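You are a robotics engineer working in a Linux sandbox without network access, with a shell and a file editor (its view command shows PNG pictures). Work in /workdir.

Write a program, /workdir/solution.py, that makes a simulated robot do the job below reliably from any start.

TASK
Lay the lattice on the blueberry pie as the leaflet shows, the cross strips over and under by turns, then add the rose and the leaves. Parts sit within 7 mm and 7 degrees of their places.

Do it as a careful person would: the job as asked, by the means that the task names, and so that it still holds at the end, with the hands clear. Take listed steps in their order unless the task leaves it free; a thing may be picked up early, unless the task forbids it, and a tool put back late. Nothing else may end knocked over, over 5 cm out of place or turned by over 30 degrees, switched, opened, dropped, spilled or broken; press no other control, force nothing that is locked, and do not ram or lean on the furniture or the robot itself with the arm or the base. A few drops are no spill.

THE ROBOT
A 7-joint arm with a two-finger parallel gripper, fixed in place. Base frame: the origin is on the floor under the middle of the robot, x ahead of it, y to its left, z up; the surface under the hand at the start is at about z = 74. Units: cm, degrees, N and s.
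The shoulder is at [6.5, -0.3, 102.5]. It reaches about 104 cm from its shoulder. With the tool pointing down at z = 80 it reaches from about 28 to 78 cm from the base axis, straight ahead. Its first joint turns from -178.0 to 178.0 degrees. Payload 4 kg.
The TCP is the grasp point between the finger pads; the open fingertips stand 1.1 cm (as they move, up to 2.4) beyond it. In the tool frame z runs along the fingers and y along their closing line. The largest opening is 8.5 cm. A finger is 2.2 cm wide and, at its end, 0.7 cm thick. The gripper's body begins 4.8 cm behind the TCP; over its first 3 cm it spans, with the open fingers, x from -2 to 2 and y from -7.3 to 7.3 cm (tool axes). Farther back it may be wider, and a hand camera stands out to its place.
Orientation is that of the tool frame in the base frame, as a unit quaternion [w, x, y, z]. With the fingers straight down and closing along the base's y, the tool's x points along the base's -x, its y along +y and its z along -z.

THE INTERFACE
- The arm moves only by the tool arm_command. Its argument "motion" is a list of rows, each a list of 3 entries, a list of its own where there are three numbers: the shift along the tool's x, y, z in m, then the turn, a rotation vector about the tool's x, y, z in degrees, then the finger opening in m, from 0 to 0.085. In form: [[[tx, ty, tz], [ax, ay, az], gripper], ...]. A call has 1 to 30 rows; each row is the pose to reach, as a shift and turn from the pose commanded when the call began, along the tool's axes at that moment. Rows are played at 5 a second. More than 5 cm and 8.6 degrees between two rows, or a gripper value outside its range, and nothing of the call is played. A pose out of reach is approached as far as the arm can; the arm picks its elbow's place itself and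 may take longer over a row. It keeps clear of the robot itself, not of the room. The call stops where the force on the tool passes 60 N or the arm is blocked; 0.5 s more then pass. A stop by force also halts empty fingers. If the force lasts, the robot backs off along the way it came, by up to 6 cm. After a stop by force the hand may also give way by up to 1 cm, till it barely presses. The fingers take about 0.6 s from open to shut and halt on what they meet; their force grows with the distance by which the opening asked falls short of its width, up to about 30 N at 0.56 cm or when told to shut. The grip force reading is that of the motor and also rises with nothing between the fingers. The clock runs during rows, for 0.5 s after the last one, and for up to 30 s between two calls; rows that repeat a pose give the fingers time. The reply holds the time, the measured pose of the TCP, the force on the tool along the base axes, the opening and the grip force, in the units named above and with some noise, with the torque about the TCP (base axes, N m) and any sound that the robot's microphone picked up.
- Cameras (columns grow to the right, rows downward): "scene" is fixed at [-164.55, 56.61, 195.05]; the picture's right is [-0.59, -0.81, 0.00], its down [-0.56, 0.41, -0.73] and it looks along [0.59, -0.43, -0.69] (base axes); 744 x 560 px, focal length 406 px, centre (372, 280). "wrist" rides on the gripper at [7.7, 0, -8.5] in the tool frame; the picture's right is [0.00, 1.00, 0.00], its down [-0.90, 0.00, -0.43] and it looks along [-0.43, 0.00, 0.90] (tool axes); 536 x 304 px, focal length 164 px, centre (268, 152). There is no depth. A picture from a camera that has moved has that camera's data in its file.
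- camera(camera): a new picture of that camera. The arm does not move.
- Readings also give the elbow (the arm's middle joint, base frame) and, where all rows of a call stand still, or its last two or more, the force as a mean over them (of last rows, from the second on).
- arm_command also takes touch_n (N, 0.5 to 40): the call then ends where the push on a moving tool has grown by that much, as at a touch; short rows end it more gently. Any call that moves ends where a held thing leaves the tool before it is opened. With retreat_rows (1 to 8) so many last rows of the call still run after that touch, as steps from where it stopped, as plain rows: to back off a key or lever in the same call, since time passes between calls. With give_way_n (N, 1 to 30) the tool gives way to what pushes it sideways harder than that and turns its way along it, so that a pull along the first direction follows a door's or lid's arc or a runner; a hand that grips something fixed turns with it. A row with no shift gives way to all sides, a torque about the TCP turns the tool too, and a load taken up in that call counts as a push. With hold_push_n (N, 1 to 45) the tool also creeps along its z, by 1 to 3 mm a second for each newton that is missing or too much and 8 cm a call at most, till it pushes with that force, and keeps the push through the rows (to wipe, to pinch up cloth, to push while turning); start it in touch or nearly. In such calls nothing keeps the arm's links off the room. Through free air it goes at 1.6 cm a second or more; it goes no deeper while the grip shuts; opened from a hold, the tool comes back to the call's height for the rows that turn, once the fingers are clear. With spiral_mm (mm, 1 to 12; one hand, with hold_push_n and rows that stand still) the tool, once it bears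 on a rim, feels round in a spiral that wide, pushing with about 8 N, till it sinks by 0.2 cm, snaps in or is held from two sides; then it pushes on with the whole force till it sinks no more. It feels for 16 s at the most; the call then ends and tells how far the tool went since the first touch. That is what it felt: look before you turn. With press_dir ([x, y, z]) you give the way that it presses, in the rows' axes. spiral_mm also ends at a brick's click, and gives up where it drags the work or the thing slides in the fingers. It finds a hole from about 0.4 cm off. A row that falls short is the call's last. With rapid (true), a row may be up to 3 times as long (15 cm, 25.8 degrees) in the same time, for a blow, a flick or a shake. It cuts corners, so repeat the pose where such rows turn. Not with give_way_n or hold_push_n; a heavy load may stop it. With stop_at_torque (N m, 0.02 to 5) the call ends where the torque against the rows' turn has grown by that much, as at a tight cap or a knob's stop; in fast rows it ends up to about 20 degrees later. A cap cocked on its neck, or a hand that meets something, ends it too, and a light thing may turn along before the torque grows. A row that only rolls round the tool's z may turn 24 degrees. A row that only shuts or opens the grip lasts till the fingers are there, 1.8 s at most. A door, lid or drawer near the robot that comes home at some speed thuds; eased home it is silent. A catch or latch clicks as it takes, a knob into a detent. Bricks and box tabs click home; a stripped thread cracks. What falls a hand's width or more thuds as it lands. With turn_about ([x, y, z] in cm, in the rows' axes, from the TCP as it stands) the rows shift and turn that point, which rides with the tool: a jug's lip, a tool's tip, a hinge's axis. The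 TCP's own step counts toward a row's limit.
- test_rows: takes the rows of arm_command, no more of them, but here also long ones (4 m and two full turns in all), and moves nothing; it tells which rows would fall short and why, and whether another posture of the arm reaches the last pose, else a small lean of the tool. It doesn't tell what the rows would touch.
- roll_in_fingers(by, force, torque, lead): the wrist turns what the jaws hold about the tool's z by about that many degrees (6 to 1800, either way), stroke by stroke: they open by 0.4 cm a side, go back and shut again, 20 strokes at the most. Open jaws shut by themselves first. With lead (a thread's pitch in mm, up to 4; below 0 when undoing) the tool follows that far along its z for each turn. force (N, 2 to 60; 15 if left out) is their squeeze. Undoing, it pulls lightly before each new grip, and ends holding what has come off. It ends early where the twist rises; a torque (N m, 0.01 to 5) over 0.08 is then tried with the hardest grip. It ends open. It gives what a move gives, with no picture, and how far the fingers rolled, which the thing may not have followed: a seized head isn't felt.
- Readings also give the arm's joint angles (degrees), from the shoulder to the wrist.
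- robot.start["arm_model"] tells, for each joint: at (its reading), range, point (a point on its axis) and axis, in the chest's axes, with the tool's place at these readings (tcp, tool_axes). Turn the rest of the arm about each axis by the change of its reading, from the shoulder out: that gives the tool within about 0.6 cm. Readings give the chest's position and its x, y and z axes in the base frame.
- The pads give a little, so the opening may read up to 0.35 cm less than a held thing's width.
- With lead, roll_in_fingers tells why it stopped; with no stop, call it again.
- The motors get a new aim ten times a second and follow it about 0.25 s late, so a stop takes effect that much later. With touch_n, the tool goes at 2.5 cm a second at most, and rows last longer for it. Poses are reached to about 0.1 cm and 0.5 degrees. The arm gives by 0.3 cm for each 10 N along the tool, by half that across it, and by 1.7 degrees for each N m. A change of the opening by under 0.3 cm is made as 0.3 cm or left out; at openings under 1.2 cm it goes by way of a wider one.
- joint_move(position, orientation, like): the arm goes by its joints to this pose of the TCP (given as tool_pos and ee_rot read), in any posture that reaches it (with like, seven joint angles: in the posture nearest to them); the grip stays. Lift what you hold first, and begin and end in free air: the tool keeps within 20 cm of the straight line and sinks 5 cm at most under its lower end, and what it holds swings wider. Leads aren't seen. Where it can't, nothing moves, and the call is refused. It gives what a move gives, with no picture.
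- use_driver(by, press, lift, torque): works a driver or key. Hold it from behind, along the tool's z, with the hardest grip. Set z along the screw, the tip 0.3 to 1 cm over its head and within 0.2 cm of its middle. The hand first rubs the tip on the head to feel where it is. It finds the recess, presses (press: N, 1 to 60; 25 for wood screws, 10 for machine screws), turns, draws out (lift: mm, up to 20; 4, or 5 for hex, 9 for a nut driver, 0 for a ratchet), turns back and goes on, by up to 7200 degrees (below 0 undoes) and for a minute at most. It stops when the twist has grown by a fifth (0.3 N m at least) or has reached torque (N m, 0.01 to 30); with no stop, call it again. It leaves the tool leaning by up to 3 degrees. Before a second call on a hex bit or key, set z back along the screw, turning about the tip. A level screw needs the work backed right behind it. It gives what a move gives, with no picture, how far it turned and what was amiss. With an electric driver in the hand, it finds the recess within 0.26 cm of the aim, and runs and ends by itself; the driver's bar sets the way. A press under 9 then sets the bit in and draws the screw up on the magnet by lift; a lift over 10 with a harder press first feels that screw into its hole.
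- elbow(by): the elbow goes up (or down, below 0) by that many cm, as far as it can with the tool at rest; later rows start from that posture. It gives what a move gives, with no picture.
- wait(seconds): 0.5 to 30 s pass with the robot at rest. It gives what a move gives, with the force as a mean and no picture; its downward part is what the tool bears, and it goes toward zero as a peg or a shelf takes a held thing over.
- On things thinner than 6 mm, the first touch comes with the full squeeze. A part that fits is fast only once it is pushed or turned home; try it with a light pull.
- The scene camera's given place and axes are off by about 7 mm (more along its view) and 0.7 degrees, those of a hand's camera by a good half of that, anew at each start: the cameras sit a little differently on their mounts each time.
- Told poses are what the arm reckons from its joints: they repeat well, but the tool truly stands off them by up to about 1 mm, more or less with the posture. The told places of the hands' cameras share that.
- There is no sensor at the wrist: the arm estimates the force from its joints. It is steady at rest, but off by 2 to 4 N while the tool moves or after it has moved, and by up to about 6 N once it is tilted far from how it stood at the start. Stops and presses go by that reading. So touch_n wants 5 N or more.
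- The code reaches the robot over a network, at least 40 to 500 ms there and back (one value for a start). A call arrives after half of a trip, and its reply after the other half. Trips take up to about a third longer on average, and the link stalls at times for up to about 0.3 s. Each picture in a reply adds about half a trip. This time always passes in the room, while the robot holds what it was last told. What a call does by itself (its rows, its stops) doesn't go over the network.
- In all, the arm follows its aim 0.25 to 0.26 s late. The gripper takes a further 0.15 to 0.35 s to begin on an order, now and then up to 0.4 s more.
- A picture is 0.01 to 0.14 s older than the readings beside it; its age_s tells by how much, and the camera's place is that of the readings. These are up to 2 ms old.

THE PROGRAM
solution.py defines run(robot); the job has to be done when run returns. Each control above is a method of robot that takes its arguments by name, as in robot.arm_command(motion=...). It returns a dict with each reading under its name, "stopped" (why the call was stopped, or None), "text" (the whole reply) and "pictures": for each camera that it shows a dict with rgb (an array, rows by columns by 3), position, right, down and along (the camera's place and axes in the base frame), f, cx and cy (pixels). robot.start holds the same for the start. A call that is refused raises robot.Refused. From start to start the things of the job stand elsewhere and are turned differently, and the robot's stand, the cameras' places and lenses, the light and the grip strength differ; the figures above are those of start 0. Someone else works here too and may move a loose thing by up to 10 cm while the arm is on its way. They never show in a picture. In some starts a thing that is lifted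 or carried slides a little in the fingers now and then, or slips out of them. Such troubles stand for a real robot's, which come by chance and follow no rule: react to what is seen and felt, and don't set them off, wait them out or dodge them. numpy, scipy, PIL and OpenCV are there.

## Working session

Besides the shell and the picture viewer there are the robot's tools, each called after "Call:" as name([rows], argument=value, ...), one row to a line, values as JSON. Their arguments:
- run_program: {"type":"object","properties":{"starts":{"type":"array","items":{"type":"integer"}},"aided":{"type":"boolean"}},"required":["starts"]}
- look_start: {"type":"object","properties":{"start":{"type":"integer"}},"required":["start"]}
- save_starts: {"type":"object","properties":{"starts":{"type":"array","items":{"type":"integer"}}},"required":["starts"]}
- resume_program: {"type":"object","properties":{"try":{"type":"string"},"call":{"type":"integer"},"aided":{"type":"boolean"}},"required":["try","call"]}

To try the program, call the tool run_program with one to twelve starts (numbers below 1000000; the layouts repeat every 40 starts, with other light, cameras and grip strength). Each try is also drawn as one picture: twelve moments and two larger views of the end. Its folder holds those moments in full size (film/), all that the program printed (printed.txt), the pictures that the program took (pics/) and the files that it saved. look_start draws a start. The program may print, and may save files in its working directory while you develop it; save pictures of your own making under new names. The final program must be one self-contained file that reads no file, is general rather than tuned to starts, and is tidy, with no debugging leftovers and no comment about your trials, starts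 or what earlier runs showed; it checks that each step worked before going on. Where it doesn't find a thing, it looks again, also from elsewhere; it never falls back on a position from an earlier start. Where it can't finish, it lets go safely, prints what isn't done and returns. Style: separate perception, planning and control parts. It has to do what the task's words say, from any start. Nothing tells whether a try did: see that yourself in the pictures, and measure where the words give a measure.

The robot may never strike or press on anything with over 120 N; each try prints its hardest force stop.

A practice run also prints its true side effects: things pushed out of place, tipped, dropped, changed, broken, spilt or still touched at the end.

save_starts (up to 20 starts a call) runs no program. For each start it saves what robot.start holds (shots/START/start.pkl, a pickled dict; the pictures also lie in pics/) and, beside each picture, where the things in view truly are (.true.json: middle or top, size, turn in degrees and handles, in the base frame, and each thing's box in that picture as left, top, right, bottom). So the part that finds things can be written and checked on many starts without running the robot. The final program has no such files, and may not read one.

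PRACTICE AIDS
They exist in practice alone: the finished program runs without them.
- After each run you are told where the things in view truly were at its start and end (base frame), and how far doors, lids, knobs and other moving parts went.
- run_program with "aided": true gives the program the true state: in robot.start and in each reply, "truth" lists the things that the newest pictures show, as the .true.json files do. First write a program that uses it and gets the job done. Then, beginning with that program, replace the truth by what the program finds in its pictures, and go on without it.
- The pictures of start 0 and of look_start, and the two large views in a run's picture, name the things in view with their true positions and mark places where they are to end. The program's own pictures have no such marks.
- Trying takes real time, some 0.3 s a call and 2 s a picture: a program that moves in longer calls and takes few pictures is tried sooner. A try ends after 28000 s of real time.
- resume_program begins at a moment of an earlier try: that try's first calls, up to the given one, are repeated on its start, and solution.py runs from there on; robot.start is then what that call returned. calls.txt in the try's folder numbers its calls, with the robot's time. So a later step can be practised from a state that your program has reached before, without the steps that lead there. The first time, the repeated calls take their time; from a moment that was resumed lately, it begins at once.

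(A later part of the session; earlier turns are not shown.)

Call:
run_program(starts=[0,3,7,9,18,19], aided=true)

```text
start 0: the program ran to its end; ended at 101 s after 58 calls; force stops 0; side effects: none; picture: runs/015_start0/film.png
truly, at the start (base frame, cm): short frozen strip middle [58.1, 16.9, 75.2], turned 41.0 degrees; long frozen strip middle [51.6, 24.4, 75.2], turned 41.0 degrees; short frozen strip middle [54.9, 20.7, 75.2], turned 41.0 degrees; short frozen strip middle [-0.9, 71.9, 75.2], turned 45.0 degrees; long frozen strip middle [48.3, 28.2, 75.2], turned 41.0 degrees; long frozen strip middle [45.0, 31.9, 75.2], turned 41.0 degrees; long frozen strip middle [6.2, 64.8, 75.2], turned 45.0 degrees; short frozen strip middle [2.6, 68.4, 75.2], turned 45.0 degrees; long frozen strip middle [9.7, 61.3, 75.2], turned 45.0 degrees; long frozen strip middle [13.3, 57.8, 75.2], turned 45.0 degrees; pastry leaf middle [12.7, 82.0, 75.2], turned -45.0 degrees; pastry leaf middle [18.0, 76.8, 75.2], turned -45.0 degrees; pastry leaf middle [23.3, 71.6, 75.2], turned -45.0 degrees; pastry leaf middle [59.3, 41.1, 75.2], turned -49.0 degrees; pastry leaf middle [64.2, 35.5, 75.2], turned -49.0 degrees; pastry leaf middle [69.1, 29.9, 75.2], turned -49.0 degrees
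truly, at the end (base frame, cm): short frozen strip middle [58.1, 16.9, 75.2], turned 41.0 degrees; long frozen strip middle [51.6, 24.4, 75.2], turned 41.0 degrees; short frozen strip middle [38.0, 41.9, 79.0], turned 45.0 degrees; short frozen strip middle [-0.9, 71.9, 75.2], turned 45.0 degrees; long frozen strip middle [48.3, 28.2, 75.2], turned 41.0 degrees; long frozen strip middle [45.0, 31.9, 75.2], turned 41.0 degrees; long frozen strip middle [6.2, 64.8, 75.2], turned 44.0 degrees; short frozen strip middle [5.2, 67.4, 75.2], turned 47.0 degrees; long frozen strip middle [9.7, 61.3, 75.2], turned 45.0 degrees; long frozen strip middle [31.8, 48.1, 79.0], turned 45.0 degrees; pastry leaf middle [12.7, 82.0, 75.2], turned -45.0 degrees; pastry leaf middle [18.0, 76.8, 75.2], turned -45.0 degrees; pastry leaf middle [23.3, 71.6, 75.2], turned -45.0 degrees; pastry rose middle [25.2, 31.3, 74.7], turned -78.0 degrees; freezer rack middle [8.8, 67.5, 74.5], turned -45.0 degrees; white bearing block middle [-9.9, 71.4, 75.2], turned -45.0 degrees
Not done: bottom strip at (8.8, 0.0), cross strip at (0.0, 0.0), cross strip at (0.0, -4.4), cross strip at (0.0, 4.4), cross strip at (0.0, -8.8), cross strip at (0.0, 8.8), top strip at (-4.4, 0.0),
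lost@15 search@17 exam@18 | cpu 18 pics 20

start 3: the program ran to its end; ended at 346 s after 205 calls; force stops 0; side effects: none; picture: runs/015_start3/film.png
truly, at the start (base frame, cm): short frozen strip middle [41.2, -30.6, 75.2], turned -1.0 degrees; long frozen strip middle [41.4, -20.6, 75.2], turned -1.0 degrees; short frozen strip middle [41.3, -25.6, 75.2], turned -1.0 degrees; short frozen strip middle [40.0, 52.8, 75.2], turned 1.0 degrees; long frozen strip middle [41.4, -15.6, 75.2], turned -1.0 degrees; long frozen strip middle [41.5, -10.6, 75.2], turned -1.0 degrees; long frozen strip middle [40.2, 42.8, 75.2], turned 1.0 degrees; short frozen strip middle [40.1, 47.8, 75.2], turned 1.0 degrees; long frozen strip middle [40.4, 37.8, 75.2], turned 1.0 degrees; long frozen strip middle [40.5, 32.8, 75.2], turned 1.0 degrees; pastry leaf middle [56.8, 50.7, 75.2], turned -89.0 degrees; pastry leaf middle [57.0, 43.3, 75.2], turned -89.0 degrees; pastry leaf middle [57.2, 35.9, 75.2], turned -89.0 degrees; pastry leaf middle [58.3, -13.4, 75.2], turned -91.0 degrees; pastry leaf middle [58.2, -20.8, 75.2], turned -91.0 degrees; pastry leaf middle [58.0, -28.2, 75.2], turned -91.0 degrees
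truly, at the end (base frame, cm): short frozen strip middle [37.7, 11.5, 79.5], turned 90.0 degrees; long frozen strip middle [46.6, 7.1, 80.0], turned 0.0 degrees; short frozen strip middle [46.5, 2.7, 79.0], turned 0.0 degrees; short frozen strip middle [55.4, 11.5, 79.5], turned 90.0 degrees; long frozen strip middle [42.2, 11.5, 79.5], turned 90.0 degrees; long frozen strip middle [46.5, 11.6, 79.5], turned 90.0 degrees; long frozen strip middle [45.5, 26.8, 78.3], turned 1.0 degrees; short frozen strip middle [46.6, 20.3, 79.0], turned 0.0 degrees; long frozen strip middle [50.9, 11.5, 79.5], turned 90.0 degrees; long frozen strip middle [46.2, 11.5, 79.0], turned 0.0 degrees; pastry leaf middle [56.8, 50.7, 75.2], turned -89.0 degrees; pastry leaf middle [57.0, 43.3, 75.2], turned -89.0 degrees; pastry leaf middle [57.2, 35.9, 75.2], turned -89.0 degrees; pastry leaf middle [58.3, -13.4, 75.2], turned -91.0 degrees; pastry leaf middle [58.2, -20.8, 75.2], turned -91.0 degrees; pastry leaf middle [58.0, -28.2, 75.2], turned -91.0 degrees
Not done: top strip at (4.4, 0.0), rose at (0.0, 0.0), leaf at (-4.4, 0.0), leaf at (4.4, 0.0), leaf at (-4.4, -6.6), leaf at (4.4, -6.6), leaf at (-4.4, 6.6), leaf at (4.4, 6.6)
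slid@6 slid@14 exam@21 slid@26 pie@35 lost@41 search@43 exam@44 exam@46 slid@52 slid@53 lost@61 search@63 exam@64 | cpu 29 pics 66

start 7: the program ran to its end; ended at 263 s after 166 calls; force stops 0; side effects: none; picture: runs/015_start7/film.png
truly, at the start (base frame, cm): short frozen strip middle [58.2, 8.8, 75.2], turned 45.0 degrees; long frozen strip middle [51.1, 15.8, 75.2], turned 45.0 degrees; short frozen strip middle [54.6, 12.3, 75.2], turned 45.0 degrees; short frozen strip middle [1.4, 67.7, 75.2], turned 43.0 degrees; long frozen strip middle [47.5, 19.4, 75.2], turned 45.0 degrees; long frozen strip middle [44.0, 22.9, 75.2], turned 45.0 degrees; long frozen strip middle [8.3, 60.4, 75.2], turned 43.0 degrees; short frozen strip middle [4.9, 64.0, 75.2], turned 43.0 degrees; long frozen strip middle [11.8, 56.8, 75.2], turned 43.0 degrees; long frozen strip middle [15.2, 53.2, 75.2], turned 43.0 degrees; pastry leaf middle [15.4, 77.3, 75.2], turned -47.0 degrees; pastry leaf middle [20.5, 72.0, 75.2], turned -47.0 degrees; pastry leaf middle [25.6, 66.6, 75.2], turned -47.0 degrees; pastry leaf middle [57.6, 33.0, 75.2], turned -45.0 degrees; pastry leaf middle [62.9, 27.8, 75.2], turned -45.0 degrees; pastry leaf middle [68.1, 22.6, 75.2], turned -45.0 degrees
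truly, at the end (base frame, cm): short frozen strip middle [58.2, 8.8, 75.2], turned 45.0 degrees; long frozen strip middle [51.1, 15.8, 75.2], turned 45.0 degrees; short frozen strip middle [38.1, 34.8, 79.0], turned 45.0 degrees; short frozen strip middle [32.0, 51.3, 79.8], turned 124.0 degrees; long frozen strip middle [28.7, 37.9, 79.5], turned 135.0 degrees; long frozen strip middle [31.5, 41.3, 79.5], turned 135.0 degrees; long frozen strip middle [8.3, 60.4, 75.2], turned 43.0 degrees; short frozen strip middle [25.6, 47.4, 79.0], turned 45.0 degrees; long frozen strip middle [35.0, 44.0, 79.5], turned 135.0 degrees; long frozen strip middle [31.8, 41.1, 79.0], turned 45.0 degrees; pastry leaf middle [15.4, 77.3, 75.2], turned -47.0 degrees; pastry leaf middle [20.5, 72.0, 75.2], turned -47.0 degrees; pastry leaf middle [25.6, 66.6, 75.2], turned -47.0 degrees; pastry rose middle [26.5, 20.1, 74.7], turned -118.0 degrees; blueberry pie middle [31.8, 41.0, 76.4], turned -45.0 degrees; freezer rack middle [11.1, 63.0, 74.5], turned -47.0 degrees
Not done: cross strip at (0.0, -8.8), cross strip at (0.0, 8.8), top strip at (-4.4, 0.0), top strip at (4.4, 0.0), rose at (0.0, 0.0), leaf at (-4.4, 0.0), leaf at (4.4, 0.0), leaf at (-4.4, -6.6), l
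pie@15 slid@20 exam@23 lost@25 exam@27 slid@29 slid@32 slid@36 exam@39 lost@45 search@47 exam@48 exam@52 | cpu 22 pics 54

start 9: the program ran to its end; ended at 109 s after 50 calls; force stops 0; side effects: none; picture: runs/015_start9/film.png
truly, at the start (base frame, cm): short frozen strip middle [44.1, -24.8, 75.2], turned 2.0 degrees; long frozen strip middle [43.8, -14.8, 75.2], turned 2.0 degrees; short frozen strip middle [43.9, -19.8, 75.2], turned 2.0 degrees; short frozen strip middle [45.1, 57.6, 75.2], turned 2.0 degrees; long frozen strip middle [43.6, -9.8, 75.2], turned 2.0 degrees; long frozen strip middle [43.5, -4.8, 75.2], turned 2.0 degrees; long frozen strip middle [45.4, 47.6, 75.2], turned 2.0 degrees; short frozen strip middle [45.3, 52.6, 75.2], turned 2.0 degrees; long frozen strip middle [45.5, 42.6, 75.2], turned 2.0 degrees; long frozen strip middle [45.7, 37.6, 75.2], turned 2.0 degrees; pastry leaf middle [62.0, 55.5, 75.2], turned -88.0 degrees; pastry leaf middle [62.2, 48.1, 75.2], turned -88.0 degrees; pastry leaf middle [62.4, 40.7, 75.2], turned -88.0 degrees; pastry leaf middle [60.3, -6.9, 75.2], turned -88.0 degrees; pastry leaf middle [60.6, -14.3, 75.2], turned -88.0 degrees; pastry leaf middle [60.8, -21.7, 75.2], turned -88.0 degrees
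truly, at the end (base frame, cm): short frozen strip middle [44.1, -24.8, 75.2], turned 2.0 degrees; long frozen strip middle [43.8, -14.8, 75.2], turned 2.0 degrees; short frozen strip middle [49.0, -6.4, 75.6], turned 1.0 degrees; short frozen strip middle [45.1, 57.6, 75.2], turned 2.0 degrees; long frozen strip middle [43.6, -9.8, 75.2], turned 2.0 degrees; long frozen strip middle [43.5, -4.8, 75.2], turned 2.0 degrees; long frozen strip middle [45.4, 47.6, 75.2], turned 2.0 degrees; short frozen strip middle [45.3, 52.6, 75.2], turned 2.0 degrees; long frozen strip middle [45.5, 42.6, 75.2], turned 2.0 degrees; long frozen strip middle [51.6, 16.4, 79.0], turned 0.0 degrees; pastry leaf middle [62.0, 55.5, 75.2], turned -88.0 degrees; pastry leaf middle [62.2, 48.1, 75.2], turned -88.0 degrees; pastry leaf middle [60.3, -6.9, 75.2], turned -88.0 degrees; pastry leaf middle [60.6, -14.3, 75.2], turned -88.0 degrees; pastry leaf middle [60.8, -21.7, 75.2], turned -88.0 degrees; pastry rose middle [33.8, 9.0, 74.7], turned -174.0 degrees
Not done: bottom strip at (-8.8, 0.0), bottom strip at (8.8, 0.0), cross strip at (0.0, 0.0), cross strip at (0.0, -4.4), cross strip at (0.0, 4.4), cross strip at (0.0, -8.8), cross strip at (0.0, 8.
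search@6 exam@7 lost@14 search@16 exam@17 | cpu 26 pics 19

start 18: the program ran to its end; ended at 172 s after 91 calls; force stops 0; side effects: none; picture: runs/015_start18/film.png
truly, at the start (base frame, cm): short frozen strip middle [58.9, 5.2, 75.2], turned 46.0 degrees; long frozen strip middle [51.7, 12.1, 75.2], turned 46.0 degrees; short frozen strip middle [55.3, 8.6, 75.2], turned 46.0 degrees; short frozen strip middle [4.8, 63.1, 75.2], turned 47.0 degrees; long frozen strip middle [48.1, 15.6, 75.2], turned 46.0 degrees; long frozen strip middle [44.5, 19.0, 75.2], turned 46.0 degrees; long frozen strip middle [12.1, 56.2, 75.2], turned 47.0 degrees; short frozen strip middle [8.4, 59.6, 75.2], turned 47.0 degrees; long frozen strip middle [15.7, 52.8, 75.2], turned 47.0 degrees; long frozen strip middle [19.4, 49.4, 75.2], turned 47.0 degrees; pastry leaf middle [18.1, 73.6, 75.2], turned -43.0 degrees; pastry leaf middle [23.5, 68.5, 75.2], turned -43.0 degrees; pastry leaf middle [29.0, 63.5, 75.2], turned -43.0 degrees; pastry leaf middle [58.0, 29.3, 75.2], turned -44.0 degrees; pastry leaf middle [63.4, 24.2, 75.2], turned -44.0 degrees; pastry leaf middle [68.7, 19.1, 75.2], turned -44.0 degrees
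truly, at the end (base frame, cm): short frozen strip middle [58.9, 5.2, 75.2], turned 46.0 degrees; long frozen strip middle [51.7, 12.1, 75.2], turned 46.0 degrees; short frozen strip middle [41.6, 31.3, 79.0], turned 45.0 degrees; short frozen strip middle [4.8, 63.1, 75.2], turned 47.0 degrees; long frozen strip middle [48.1, 15.6, 75.2], turned 46.0 degrees; long frozen strip middle [44.5, 19.0, 75.2], turned 46.0 degrees; long frozen strip middle [12.1, 56.2, 75.2], turned 47.0 degrees; short frozen strip middle [27.0, 48.1, 78.8], turned 41.0 degrees; long frozen strip middle [15.7, 52.8, 75.2], turned 47.0 degrees; long frozen strip middle [35.0, 37.2, 79.0], turned 45.0 degrees; pastry leaf middle [18.1, 73.6, 75.2], turned -43.0 degrees; pastry leaf middle [23.5, 68.5, 75.2], turned -43.0 degrees; pastry leaf middle [29.0, 63.5, 75.2], turned -43.0 degrees; pastry leaf middle [58.0, 29.3, 75.2], turned -44.0 degrees; pastry leaf middle [63.4, 24.2, 75.2], turned -44.0 degrees; pastry leaf middle [68.7, 19.1, 75.2], turned -44.0 degrees
Not done: bottom strip at (8.8, 0.0), cross strip at (0.0, 0.0), cross strip at (0.0, -4.4), cross strip at (0.0, 4.4), cross strip at (0.0, -8.8), cross strip at (0.0, 8.8), top strip at (-4.4, 0.0),
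search@6 exam@7 slid@9 exam@12 lost@16 search@18 exam@19 lost@26 search@28 exam@29 | cpu 33 pics 33

start 19: the program ran to its end; ended at 127 s after 76 calls; force stops 0; side effects: none; picture: runs/015_start19/film.png
truly, at the start (base frame, cm): short frozen strip middle [37.2, -35.5, 75.2], turned 5.0 degrees; long frozen strip middle [36.4, -25.5, 75.2], turned 5.0 degrees; short frozen strip middle [36.8, -30.5, 75.2], turned 5.0 degrees; short frozen strip middle [34.1, 46.3, 75.2], turned -1.0 degrees; long frozen strip middle [36.0, -20.6, 75.2], turned 5.0 degrees; long frozen strip middle [35.6, -15.6, 75.2], turned 5.0 degrees; long frozen strip middle [33.9, 36.3, 75.2], turned -1.0 degrees; short frozen strip middle [34.0, 41.3, 75.2], turned -1.0 degrees; long frozen strip middle [33.8, 31.3, 75.2], turned -1.0 degrees; long frozen strip middle [33.7, 26.3, 75.2], turned -1.0 degrees; pastry leaf middle [50.8, 43.3, 75.2], turned -91.0 degrees; pastry leaf middle [50.7, 35.9, 75.2], turned -91.0 degrees; pastry leaf middle [50.5, 28.5, 75.2], turned -91.0 degrees; pastry leaf middle [52.5, -16.8, 75.2], turned -85.0 degrees; pastry leaf middle [53.1, -24.2, 75.2], turned -85.0 degrees; pastry leaf middle [53.7, -31.6, 75.2], turned -85.0 degrees
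truly, at the end (base frame, cm): short frozen strip middle [37.2, -35.5, 75.2], turned 5.0 degrees; long frozen strip middle [36.4, -25.5, 75.2], turned 5.0 degrees; short frozen strip middle [41.6, -2.4, 79.0], turned 0.0 degrees; short frozen strip middle [34.1, 46.3, 75.2], turned -1.0 degrees; long frozen strip middle [36.0, -20.6, 75.2], turned 5.0 degrees; long frozen strip middle [35.6, -15.6, 75.2], turned 5.0 degrees; long frozen strip middle [33.9, 36.3, 75.2], turned -1.0 degrees; short frozen strip middle [42.1, 20.5, 78.7], turned -1.0 degrees; long frozen strip middle [33.8, 31.3, 75.2], turned -1.0 degrees; long frozen strip middle [41.4, 6.5, 79.0], turned 0.0 degrees; pastry leaf middle [50.8, 43.3, 75.2], turned -91.0 degrees; pastry leaf middle [50.7, 35.9, 75.2], turned -91.0 degrees; pastry leaf middle [50.5, 28.5, 75.2], turned -91.0 degrees; pastry leaf middle [52.5, -16.8, 75.2], turned -85.0 degrees; pastry leaf middle [53.1, -24.2, 75.2], turned -85.0 degrees; pastry leaf middle [53.7, -31.6, 75.2], turned -85.0 degrees
Not done: bottom strip at (8.8, 0.0), cross strip at (0.0, 0.0), cross strip at (0.0, -4.4), cross strip at (0.0, 4.4), cross strip at (0.0, -8.8), cross strip at (0.0, 8.8), top strip at (-4.4, 0.0),
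exam@9 slid@14 lost@19 search@21 exam@22 | cpu 20 pics 26
```

```bash
cd /workdir && ls && wc -l src/*.py && for s in 0 3 7 9 18 19; do echo "== $s"; tail -n 14 runs/015_start$s/log.txt | cut -c1-220; done
```

```text
above.npy
ana.py
ctl0.py
ctl1.py
job.py
lv.py
mk.sh
perc.py
pics
runs
shots
solution.py
src
src_old
start0
t1.py
t10.py
t11.py
t12.py
t13.py
t14.py
t15.py
t16.py
t17.py
t18.py
t19.py
t2.py
t3.py
t5.py
t6.py
t7.py
t8.py
t9.py
util.py
v
  193 src/a_head.py
  369 src/b_perc.py
  218 src/c_plan.py
   95 src/d_ctl.py
   47 src/e_base.py
  266 src/e_job.py
   46 src/f_base.py
    8 src/f_leaflet.py
   47 src/f_now.py
   89 src/z_dev.py
 1378 total
== 0
== bottom strip short strip 8.8 0 call 36 t 67.3
   locate #13 [2.63 68.30 75.50 45.27 0.00 0.00] sup 1.00/146 true 0.05 0.09 0.00 -0.3 t0
   grasp tilt 0 twist -48 stretch 68.6 depth 0.80 open 3.8 pinch 2.11
   hand #14 same | exp true -0.01 -0.06 -0.00 -0.3 t0 f0.4
FAULT drop 0.14 at [31.42 5.31 5.00]
   hand #15 LOST | exp true 2.66 17.57 -2.87 -0.3 t0 f0.1
   locate #16 [25.23 54.68 79.30 226.38 0.00 0.00] sup 0.05/64 true 0.44 18.06 0.00 -1.4 t0
   SEARCH [25.66 54.29 79.30 225.00 0.00 0.00]
   spot #17 z79.6 []
   spot #17 z75.5 [('sh', 5, 67, 45), ('sh', 62, -1, 138)]
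   EXAMINE [5.18 67.27 75.50 45.00 0.00 0.00]
   examine #18,19 [5.20 67.37 75.57 46.86 0.32 0.00] sup 1.00/169 true 0.02 0.02 -0.07 0.1 t0
Stopped: the fingers cannot get at the short strip.
Not done: bottom strip at (8.8, 0.0), cross strip at (0.0, 0.0), cross strip at (0.0, -4.4), cross strip at (0.0, 4.4), cross strip at (0.0, -8.8), cross strip at (0.0, 8.8), top strip at (-4.4, 0.0), top strip at (4.4, 
== 3
== top strip long strip 4.4 0 call 183 t 306.9
   locate #59 [40.22 42.85 75.50 1.51 0.00 0.00] sup 1.00/190 true -0.03 -0.05 0.00 -0.5 t0
   grasp tilt 0 twist -50 stretch 55.1 depth 0.80 open 3.8 pinch 2.11
   hand #60 same | exp true 0.01 -0.02 -0.08 0.5 t0 f1.1
FAULT drop 0.60 at [15.21 1.10 5.98]
   hand #61 LOST | exp true -1.74 4.41 -3.31 89.8 t0 f0.0
   locate #62 [46.61 15.95 80.30 180.00 0.00 0.00] sup 0.00/60 true 0.11 4.35 -0.50 -90.0 t0
   SEARCH [46.61 15.95 80.30 180.00 0.00 0.00]
   spot #63 z80.6 [('lo', 45, 26, 0)]
   spot #63 z75.5 [('lo', 46, 28, 0), ('lo', 32, -45, 87)]
   EXAMINE [45.41 25.95 80.60 0.00 0.00 0.00]
   examine #64,65 [45.62 26.79 78.59 0.59 0.16 0.00] sup 1.00/271 true -0.12 0.01 0.01 0.4 t0
Stopped: the fingers cannot get at the long strip.
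Not done: top strip at (4.4, 0.0), rose at (0.0, 0.0), leaf at (-4.4, 0.0), leaf at (4.4, 0.0), leaf at (-4.4, -6.6), leaf at (4.4, -6.6), leaf at (-4.4, 6.6), leaf at (4.4, 6.6)
== 7
   hand #44 same | exp true -0.03 -0.05 0.02 -0.1 t0 f0.4
FAULT drop 0.88 at [7.04 -7.39 5.38]
   hand #45 LOST | exp true -4.66 -1.50 -2.52 -10.5 t4 f0.0
   locate #46 [42.29 50.81 79.80 121.07 0.00 0.00] sup 0.08/60 true 5.73 8.56 0.25 2.9 t4
   SEARCH [38.04 47.23 79.80 134.63 0.00 0.00]
   spot #47 z80.1 [('sh', 32, 51, 123), ('sh', 34, 45, 96)]
   spot #47 z75.5 [('sh', 31, 53, 123), ('sh', 61, -9, 138), ('sh', 33, 55, 150)]
   EXAMINE [33.58 44.95 80.10 96.00 0.00 0.00]
   examine #48,49 [37.20 43.64 80.68 123.91 3.79 0.00] sup 0.51/94 true -7.74 4.18 -1.90 -78.9 t0
   examine #50,51 [37.01 43.99 80.63 124.03 2.86 0.00] sup 0.62/78 true 8.87 0.06 -0.14 -0.0 t4
   EXAMINE [32.38 50.95 80.10 123.00 0.00 0.00]
   examine #52,53 [32.04 51.32 80.09 123.71 4.53 0.00] sup 0.98/124 true 0.01 0.04 -0.04 0.3 t4
Stopped: the fingers cannot get at the short strip.
Not done: cross strip at (0.0, -8.8), cross strip at (0.0, 8.8), top strip at (-4.4, 0.0), top strip at (4.4, 0.0), rose at (0.0, 0.0), leaf at (-4.4, 0.0), leaf at (4.4, 0.0), leaf at (-4.4, -6.6), leaf at (4.4, -6.6), 
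== 9
== bottom strip short strip -8.8 0 call 28 t 70.8
   locate #12 [43.88 -19.83 75.50 2.09 0.00 0.00] sup 1.00/146 true 0.02 0.03 0.00 -0.1 t0
   grasp tilt 0 twist 30 stretch 43.1 depth 0.80 open 3.8 pinch 2.11
   hand #13 same | exp true -0.03 -0.02 0.04 -0.1 t0 f0.2
FAULT drop 0.50 at [-22.53 2.79 4.91]
   hand #14 LOST | exp true 5.22 14.06 -6.30 0.4 t17 f0.1
   locate #15 [51.59 7.73 79.30 181.26 0.00 0.00] sup 0.00/76 true 2.90 14.07 -3.50 -0.3 t17
   SEARCH [51.58 7.66 79.30 180.31 0.00 0.00]
   spot #16 z79.6 []
   spot #16 z75.5 [('sh', 49, -6, 3)]
   EXAMINE [48.84 -6.34 75.50 3.00 0.00 0.00]
   examine #17,18 [48.92 -6.47 75.76 1.90 0.18 0.00] sup 1.00/109 true 0.08 0.07 0.04 -0.9 t17
Stopped: the fingers cannot get at the short strip.
Not done: bottom strip at (-8.8, 0.0), bottom strip at (8.8, 0.0), cross strip at (0.0, 0.0), cross strip at (0.0, -4.4), cross strip at (0.0, 4.4), cross strip at (0.0, -8.8), cross strip at (0.0, 8.8), top strip at (-4
== 18
   locate #24 [8.42 59.60 75.50 46.85 0.00 0.00] sup 1.00/146 true -0.01 0.01 0.00 0.2 t0
   grasp tilt 0 twist -41 stretch 59.9 depth 0.80 open 3.8 pinch 2.11
   hand #25 same | exp true -0.03 0.00 -0.04 0.2 t0 f1.0
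FAULT drop 0.83 at [13.22 -1.56 4.88]
   hand #26 LOST | exp true 0.94 -4.67 -3.01 -4.2 t27 f0.1
   locate #27 [26.27 40.77 79.30 215.32 0.00 0.00] sup 0.05/118 true -4.83 -5.56 -0.20 5.7 t27
   SEARCH [29.14 43.72 79.30 224.93 0.00 0.00]
   spot #28 z79.6 [('sh', 27, 48, 42), ('sh', 31, 48, 12), ('sh', 25, 39, 93), ('sh', 27, 44, 63)]
   spot #28 z75.5 [('sh', 25, 48, 39), ('sh', 78, 7, 63), ('sh', 76, -4, 96), ('sh', 62, -11, 132)]
   EXAMINE [26.65 44.39 79.60 63.00 0.00 0.00]
   examine #29,30 [27.12 48.16 78.68 41.48 2.69 0.00] sup 0.92/200 true -0.15 0.03 0.41 -0.5 t27
   examine #31,32 [27.03 48.11 78.66 41.32 1.84 0.00] sup 0.95/171 true -0.04 0.01 0.44 -0.3 t27
Stopped: the fingers cannot get at the short strip.
Not done: bottom strip at (8.8, 0.0), cross strip at (0.0, 0.0), cross strip at (0.0, -4.4), cross strip at (0.0, 4.4), cross strip at (0.0, -8.8), cross strip at (0.0, 8.8), top strip at (-4.4, 0.0), top strip at (4.4, 
== 19
   locate #17 [33.95 41.25 75.50 -1.06 0.00 0.00] sup 1.00/146 true 0.05 0.06 0.00 0.1 t0
   grasp tilt 0 twist -57 stretch 50.1 depth 0.80 open 3.8 pinch 2.11
   hand #18 same | exp true -0.03 0.01 0.00 0.1 t0 f1.0
FAULT drop 0.80 at [13.95 -0.68 4.97]
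   hand #19 LOST | exp true 1.87 -5.21 -3.08 -1.4 t21 f0.0
   locate #20 [37.56 15.62 79.30 175.35 0.00 0.00] sup 0.03/112 true -4.13 -5.23 -0.35 3.7 t21
   SEARCH [41.49 15.26 79.30 180.27 0.00 0.00]
   spot #21 z79.6 [('sh', 42, 20, 0), ('sh', 43, 18, 159), ('sh', 38, 17, 30)]
   spot #21 z75.5 [('sh', 41, 22, 0), ('sh', 27, -50, 90), ('sh', 40, 20, 159)]
   EXAMINE [42.73 17.86 79.60 159.00 0.00 0.00]
   examine #22,23 [42.14 20.48 78.61 178.94 1.98 0.00] sup 0.92/204 true 0.03 -0.02 0.35 0.1 t21
   examine #24,25 [42.13 20.46 78.99 179.48 -0.04 0.00] sup 0.99/166 true 0.03 -0.04 -0.04 -0.5 t21
Stopped: the fingers cannot get at the short strip.
Not done: bottom strip at (8.8, 0.0), cross strip at (0.0, 0.0), cross strip at (0.0, -4.4), cross strip at (0.0, 4.4), cross strip at (0.0, -8.8), cross strip at (0.0, 8.8), top strip at (-4.4, 0.0), top strip at (4.4, 
```

```bash
cd /workdir && cat src/a_head.py src/c_plan.py
```

```text
"""Lay a lattice, a rose and six leaves on the blueberry pie, as its leaflet shows.

Lengths are in cm and angles in degrees, in the robot's base frame unless noted. The pose of a
thing is [x, y, z, yaw, pitch, roll], taken at the middle of its top face, x along its length.
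"""
import copy
import itertools
from dataclasses import dataclass, field

import cv2
import numpy as np
from scipy.ndimage import gaussian_filter1d
from scipy.spatial.transform import Rotation

# ======================================================================================
# Geometry of the workplace, the things and the hand
# ======================================================================================

TABLE_Z = 74.0
PLATE_Z = TABLE_Z + 0.3       # the racks' base plates
RAIL_Z = TABLE_Z + 1.0        # their rails, on which strips and leaves wait
CRUST_Z = TABLE_Z + 4.8
HANDLE_Z = TABLE_Z + 4.04
CRUST_RADIUS = 12.76
FILLING_RADIUS = 10.9
SHOULDER = np.array([6.0, 0.0, 102.5])
UP = np.array([0.0, 0.0, 1.0])


def wrap(angle, period=360.0):
    return (angle + period / 2) % period - period / 2


def direction(angle):
    return np.array([np.cos(np.radians(angle)), np.sin(np.radians(angle)), 0.0])


def direction_grid(angles):
    return np.stack([np.cos(np.radians(angles)), np.sin(np.radians(angles))], axis=-1)


def distance(a, b):
    """Level distance between two points or poses."""
    return np.hypot(a[0] - b[0], a[1] - b[1])


def azimuth(point):
    return np.degrees(np.arctan2(point[1] - SHOULDER[1], point[0] - SHOULDER[0]))


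def axes_of(pose):
    return Rotation.from_euler("ZYX", pose[3:], degrees=True).as_matrix()


def pose_of(position, axes):
    return np.r_[position, Rotation.from_matrix(axes).as_euler("ZYX", degrees=True)]


def flat_pose(x, y, z, yaw):
    return np.array([x, y, z, yaw, 0.0, 0.0])


def to_world(pose, points):
    return np.asarray(points) @ axes_of(pose).T + pose[:3]


def to_local(pose, points):
    return (np.asarray(points) - pose[:3]) @ axes_of(pose)


def fingertip_reach(opening):
    """How far the fingertips stand beyond the TCP; they swing on an arc as the jaws shut."""
    return np.interp(opening, [0.0, 1.0, 2.2, 3.6, 5.0, 6.5, 8.5], [2.4, 2.42, 2.39, 2.29, 2.09, 1.76, 1.1])


def hand_boxes(opening):
    """Corners of the boxes that enclose the fingers, their links and the palm, in the tool's axes."""
    tip, half = fingertip_reach(opening), opening / 2
    boxes = [(1.1, half, half + 1.0, tip - 1.5, tip),
             (1.3, half, half + 1.6, tip - 4.6, tip - 1.3),
             (1.7, half, half + 2.4, tip - 6.0, tip - 3.8),
             (1.2, half, half + 3.9, tip - 6.5, tip - 4.0),
             (2.0, max(half - 0.5, 0.9), 7.5, -6.5, tip - 5.8),
             (2.0, 0.0, 3.0, -7.0, -5.1)]
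    return np.array([[[a, side * b, c] for a in (-x, x) for b in (y0, y1) for c in (z0, z1)]
                     for x, y0, y1, z0, z1 in boxes for side in (1, -1)])


@dataclass(frozen=True, eq=False)
class Rim:
    """A run of edge points on a thing's top face, with their outward normals."""
    points: np.ndarray
    normals: np.ndarray
    colour: str               # the colour channel that falls across this edge
    wall: float               # height of the side face under it
    wall_shows: bool = False  # whether that face has the top's colour in this channel


def make_rim(xy, normals, colour, wall, z=0.0, wall_shows=False):
    xy, normals = np.asarray(xy, float), np.broadcast_to(np.asarray(normals, float), np.shape(xy))
    return Rim(np.c_[xy, np.full(len(xy), z)], np.c_[normals, np.zeros(len(xy))], colour, wall, wall_shows)


def straight_rim(a, b, colour, wall, z=0.0, spacing=0.27):
    """Edge from a to b, going counter-clockwise round the thing."""
    a, b = np.array(a, float), np.array(b, float)
    length = np.linalg.norm(b - a)
    return make_rim(np.linspace(a, b, int(length / spacing) + 1), np.array([b[1] - a[1], a[0] - b[0]]) / length,
                    colour, wall, z)


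@dataclass(frozen=True, eq=False)
class Kind:
    name: str
    length: float
    width: float
    height: float
    colour: str
    rims: tuple
    contour: np.ndarray

    @property
    def is_strip(self):
        return self.length > 10

    @property
    def is_round(self):
        return self.length == self.width


def strip_kind(name, length):
    x, y = length / 2, 1.07
    rims = (straight_rim((0.3 - x, -y), (x - 0.3, -y), "dough", 0.5),
            straight_rim((x - 0.3, y), (0.3 - x, y), "dough", 0.5),
            straight_rim((x, -0.75), (x, 0.75), "dough", 0.5, spacing=0.16),
            straight_rim((-x, 0.75), (-x, -0.75), "dough", 0.5, spacing=0.16))
    return Kind(name, length, 2.2, 0.5, "dough", rims, np.array([[x, y, 0], [-x, y, 0], [-x, -y, 0], [x, -y, 0]]))


def leaf_kind():
    x = np.linspace(-1.95, 1.95, 28)
    y, normals = 1.17 * (1 - (x / 2.1) ** 2), direction_grid(90 - np.degrees(np.arctan(2.34 * x / 2.1 ** 2)))
    rims = tuple(make_rim(np.c_[x, y] * side, normals * side, "glaze", 0.5, wall_shows=True) for side in (1, -1))
    return Kind("leaf", 4.2, 2.4, 0.5, "glaze", rims, np.vstack([rim.points for rim in rims]))


def rose_kind():
    normals = direction_grid(np.arange(0, 360, 8))
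    rim = make_rim(1.45 * normals, normals, "glaze", 1.0, z=-0.1, wall_shows=True)
    return Kind("rose", 3.0, 3.0, 1.4, "glaze", (rim,), rim.points)


def pie_kind():
    """The crimped edge of the crust, then the three edges of each handle; x runs through the handles."""
    angles = np.arange(0, 360, 1.43)
    crimp = np.radians(36 * angles)
    radius, slope = CRUST_RADIUS - 0.15 * np.cos(crimp), np.degrees(np.arctan(0.36 * np.sin(crimp)))
    rims = [make_rim(radius[:, None] * direction_grid(angles), direction_grid(angles - slope), "dough", 0.1, -0.27)]
    for s in (1, -1):
        for a, b, spacing in (((13.5, -3.52), (14.8, -3.07), 0.1), ((14.8, 3.07), (13.5, 3.52), 0.1),
                              ((15.72, -1.8), (15.72, 1.8), 0.25)):
            rims.append(straight_rim(s * np.array(a), s * np.array(b), "teal", 0.2, HANDLE_Z - CRUST_Z, spacing))
    return Kind("pie", 31.6, 26.2, 4.8, "dough", tuple(rims), rims[0].points[::8])


LONG, SHORT = strip_kind("long strip", 23.5), strip_kind("short strip", 17.5)
LEAF, ROSE, PIE = leaf_kind(), rose_kind(), pie_kind()


@dataclass(eq=False)
class Thing:
    kind: Kind
    pose: np.ndarray

    def blocks(self, margin):
        """Convex sets of points that together enclose the thing's pastry, grown by the margin."""
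        if self.kind is PIE:
            ring = [radius * direction(angle) for angle in range(0, 361, 10)
                    for radius in (FILLING_RADIUS - margin, CRUST_RADIUS + margin)]
            return [to_world(self.pose, ring[k:k + 4]) for k in range(0, 72, 2)]
        outline = self.kind.contour * [1 + 2 * margin / self.kind.length, 1 + 2 * margin / self.kind.width, 0]
        return [to_world(self.pose, np.vstack([outline, outline - self.kind.height * UP]))]

    def top_under(self, points, margin):
        """Height of the thing's top below each point, and 0 beside it."""
        x, y, z = to_local(self.pose, np.c_[points[:, :2], np.full(len(points), self.pose[2])]).T
        over = (np.abs(x) < self.kind.length / 2 + margin) & (np.abs(y) < self.kind.width / 2 + margin)
        if self.kind is PIE:
            return np.select([np.hypot(x, y) < self.kind.width / 2 + margin, over & (np.abs(y) < 4)],
                             [CRUST_Z, HANDLE_Z])
        return over * (self.pose[2] - z)


# ======================================================================================
# Planning
# ======================================================================================

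@dataclass(frozen=True, eq=False)
class Place:
    """Where a part belongs, in the pie's axes; layer counts the strips that lie under it."""
    name: str
    kind: Kind
    x: float
    y: float
    yaw: float
    layer: int

    def pose(self, pie):
        middle = to_world(pie, [self.x, self.y, 0.5 * self.layer + self.kind.height])
        return flat_pose(*middle, pie[3] + self.yaw)

    def is_met(self, pose, pie, slack=1.0):
        """Whether a part at that pose sits well within the 7 mm and 7 degrees that are allowed."""
        target = self.pose(pie)
        turn = 0 if self.kind.is_round else abs(wrap(pose[3] - target[3], 180))
        return (distance(pose, target) < 0.42 * slack and abs(pose[2] - target[2]) < 0.5 * slack
                and turn < (2.2 if self.kind.is_strip else 4.3) * slack)


def leaflet_places():
    """The leaflet's steps 2 to 6: the cross strips lie over three strips and under the two between them."""
    pitch = 4.4
    places = [Place("bottom strip", SHORT if i else LONG, i * pitch, 0, 90, 0) for i in (0, -2, 2)]
    places += [Place("cross strip", SHORT if abs(i) == 2 else LONG, 0, i * pitch, 0, 1) for i in (0, -1, 1, -2, 2)]
    places += [Place("top strip", LONG, i * pitch, 0, 90, 2) for i in (-1, 1)]
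    places += [Place("rose", ROSE, 0, 0, 0, 2)]
    places += [Place("leaf", LEAF, i * pitch, j * pitch, np.degrees(np.arctan2(j, i)), 3)
               for j in (0, -1.5, 1.5) for i in (-1, 1)]
    return places


@dataclass(frozen=True, eq=False)
class Hand:
    """A pose of the tool: the camera looks toward heading, and tilt swings the fingers that way."""
    position: np.ndarray
    heading: float
    tilt: float = 0.0

    @property
    def axes(self):
        return Rotation.from_euler("ZY", [self.heading, 180 - self.tilt], degrees=True).as_matrix()

    @property
    def twist(self):
        """Turn of the wrist from the middle of its range, where the camera looks back at the robot."""
        return wrap(self.heading - azimuth(self.position) - 180)

    @property
    def stretch(self):
        """Distance from the shoulder to the wrist."""
        return np.linalg.norm(self.position - 31.0 * self.axes[:, 2] - SHOULDER)

    def in_reach(self):
        return 25.0 < self.stretch < 72.8 and abs(self.twist) < 140

    def shifted(self, by):
        return Hand(self.position + by, self.heading, self.tilt)

    def at_height(self, z):
        return self.shifted((z - self.position[2]) * UP)

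    def lack_of_room(self, openings, obstacles, floor):
        """How far the hand has to rise for its fingers to work clear of the obstacles and the floor."""
        points = np.concatenate([hand_boxes(opening) for opening in openings])
        points = np.concatenate([points, (points[:, :4] + points[:, 4:]) / 2], axis=1).reshape(-1, 3)
        points = points @ self.axes.T + self.position
        ground = np.max([np.full(len(points), floor)] + [thing.top_under(points, 0.2) for thing in obstacles], axis=0)
        return max(0.0, np.max(ground + TIP_CLEARANCE - points[:, 2]))

    def pose_in_hand(self, pose):
        return pose_of((pose[:3] - self.position) @ self.axes, self.axes.T @ axes_of(pose))

    def pose_in_world(self, pose):
        return pose_of(self.axes @ pose[:3] + self.position, self.axes @ axes_of(pose))


def facing(pose, heading):
    """The same thing, described so that its x points within a quarter turn of that heading."""
    if abs(wrap(pose[3] - heading)) <= 90:
        return pose
    return pose_of(pose[:3], axes_of(pose) * [-1, -1, 1])


TIP_CLEARANCE = 0.07  # between the fingertips and whatever lies under them
CARRY = 2.5           # height of a carried part over its place
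RELEASE = 0.9         # by how much the fingers open beyond a part's width to let it go
APPROACH = 1.6        # and to come down round it
TRAVEL_Z = 86.0       # the empty hand clears the finished pie at this height


def hover(kind, hand):
    """The pose over a grasp from which the camera sees the whole part."""
    return hand.shifted((8.5 if kind.is_strip else 5.5) * UP)


@dataclass(frozen=True, eq=False)
class Grasp:
    hand: Hand
    opening: float  # on the way down
    pinch: float    # holds the part with about a newton; a narrower one would dent or break it
    depth: float    # of the fingertips under the part's top


def pinching_hand(kind, pose, skew, lean, offset, depth):
    """The hand whose pads meet the part's sides that far from its middle, the fingertips that deep."""
    slant, touch = np.radians(abs(lean)), depth - 0.35 * min(kind.height, depth)
    corner = (min(touch / max(np.tan(slant), 1e-6), 2.2 * np.cos(slant)) - touch * np.tan(slant)) / 2
    hand, side = Hand(np.zeros(3), pose[3] + skew, lean - pose[4]), 1 if lean > 0 else -1
    low_corner = to_world(pose, [-side * corner - offset, 0, -depth])
    return hand.shifted(low_corner - hand.axes @ [1.1 * side, 0, fingertip_reach(kind.width)])


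def grasp_options(kind, pose, obstacles, floor):
    """Ways to pinch a part across its width, as (cost, grasp).

    Parts hold best at their middle and with the fingertips past their underside. Far and very near ones
    need a leaning hand."""
    depth = max(0.8, kind.height - 0.25)
    yaws = azimuth(pose) + np.arange(0, 360, 15) if kind.is_round else (pose[3], pose[3] + 180)
    leans = sorted(range(-60, 16, 3), key=abs)
    skews = (0, -8, 8, -15, 15) if kind is LEAF else (0,)
    offsets = (0.0, 1.3, -1.3) if kind.is_strip else (0.0,)
    for yaw, skew, offset in itertools.product(yaws, skews, offsets):
        part = flat_pose(*pose[:3], yaw) if kind.is_round else facing(pose, yaw)
        hands = (pinching_hand(kind, part, skew, lean, offset, depth) for lean in leans)
        hand = next((hand for hand in hands if hand.in_reach() and hover(kind, hand).in_reach()), None)
        if hand is None:
            continue
        pinch = kind.width - 0.09 + kind.width * (1 - np.cos(np.radians(skew)))
        for margin in (APPROACH, APPROACH / 2):
            rise = hand.lack_of_room((pinch, kind.width + margin), obstacles, floor)
            if depth - rise > 0.25:
                cost = (abs(hand.tilt) + 2.5 * abs(skew) + 0.05 * abs(hand.twist) + 4 * abs(offset)
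                        + 30 * rise - 2 * margin)
                yield cost, Grasp(hand.shifted(rise * UP), kind.width + margin, pinch, depth - rise)


def held_pose(kind, pose, hand):
    """Pose of a part in the tool's axes once that hand has taken it."""
    return hand.pose_in_hand(flat_pose(*pose[:3], hand.heading) if kind.is_round else facing(pose, hand.heading))


def laying_hand(kind, held, target, obstacles):
    """The hand that sets a part, held at that pose in the tool's axes, over its target; or None."""
    length = axes_of(held)[:, 0]
    tilt = -np.degrees(np.arctan2(-length[2], -length[0]))
    askew = Hand(np.zeros(3), 0, tilt).pose_in_world(held)[3]
    yaws = azimuth(target) + np.arange(0, 360, 15) if kind.is_round else (target[3], target[3] + 180)
    hands = [Hand(np.zeros(3), yaw - askew, tilt) for yaw in yaws]
    hands = [hand.shifted(target[:3] + 0.06 * UP - hand.axes @ held[:3]) for hand in hands]
    hands = [hand for hand in hands if hand.in_reach() and hover(kind, hand).in_reach()]
    if not hands:
        return None
    hand = min(hands, key=lambda hand: abs(hand.twist))
    return hand.shifted(hand.lack_of_room((kind.width, kind.width + RELEASE), obstacles, TABLE_Z) * UP)


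def plan_grasp(part, target, obstacles):
    """The easiest grasp from which the part can also be laid on its target, or None."""
    floor = PLATE_Z if part.pose[2] - part.kind.height > TABLE_Z + 0.2 else TABLE_Z
    for _, grasp in sorted(grasp_options(part.kind, part.pose, obstacles, floor), key=lambda option: option[0]):
        if laying_hand(part.kind, held_pose(part.kind, part.pose, grasp.hand), target, obstacles) is not None:
            return grasp
    return None


def viewpoint(point, heading, height, tilt=0.0):
    """A hand at that height from which the point is in view, drawn in till it is within reach."""
    hand = Hand(np.array([point[0], point[1], height]), heading, tilt)
    inward = -direction(azimuth(point))
    for _ in range(40):
        if hand.stretch >= 70:
            hand = hand.shifted(inward)
        elif np.linalg.norm((hand.position - SHOULDER)[:2]) < 28:
            hand = hand.shifted(-inward)
    return hand


def looking_hand(part, obstacles):
    """A pose for a close look at a part, over the grasp that it would get if nothing were in the way."""
    options = grasp_options(part.kind, flat_pose(*part.pose[:4]), [], 0.0)
    _, grasp = min(options, key=lambda option: option[0], default=(None, None))
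    if grasp is None:
        return viewpoint(part.pose, azimuth(part.pose) + 180, TRAVEL_Z + 4, -30)
    hand = hover(part.kind, grasp.hand)
    return hand.shifted(hand.shifted(-2 * UP).lack_of_room((grasp.opening,), obstacles, TABLE_Z) * UP)


def side_step(hand):
    """A second pose beside a looking one, to judge heights by."""
    beside = [hand.shifted(6 * side * hand.axes[:, 1]).at_height(max(hand.position[2], TRAVEL_Z)) for side in (1, -1)]
    return min(beside, key=lambda other: abs(other.stretch - 50))


def overview(pie):
    """The pose from which the pie and both racks are in view."""
    return viewpoint(to_world(pie, [0, 2, 0]), pie[3] + 90, 103)


def pie_viewpoints(pie):
    return [viewpoint(pie, pie[3] + turn, z, tilt) for turn, z, tilt in ((0, 90, -12), (90, 88, 0), (180, 90, -12))]


def lookouts(pie, hint):
    """Poses from which to search for a part: the overview, then closer ones, the nearest to the hint first."""
    spots = [hint[:3]] + sorted((to_world(pie, [x, 2, 0]) for x in (0, -17, 17, -34, 34)),
                                key=lambda spot: distance(spot, hint))
    return [overview(pie)] + [viewpoint(spot, azimuth(spot) + 180 + turn, 92, -12)
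                              for k, spot in enumerate(spots) for turn in ((0, 70, -70) if k < 2 else (0,))]
```

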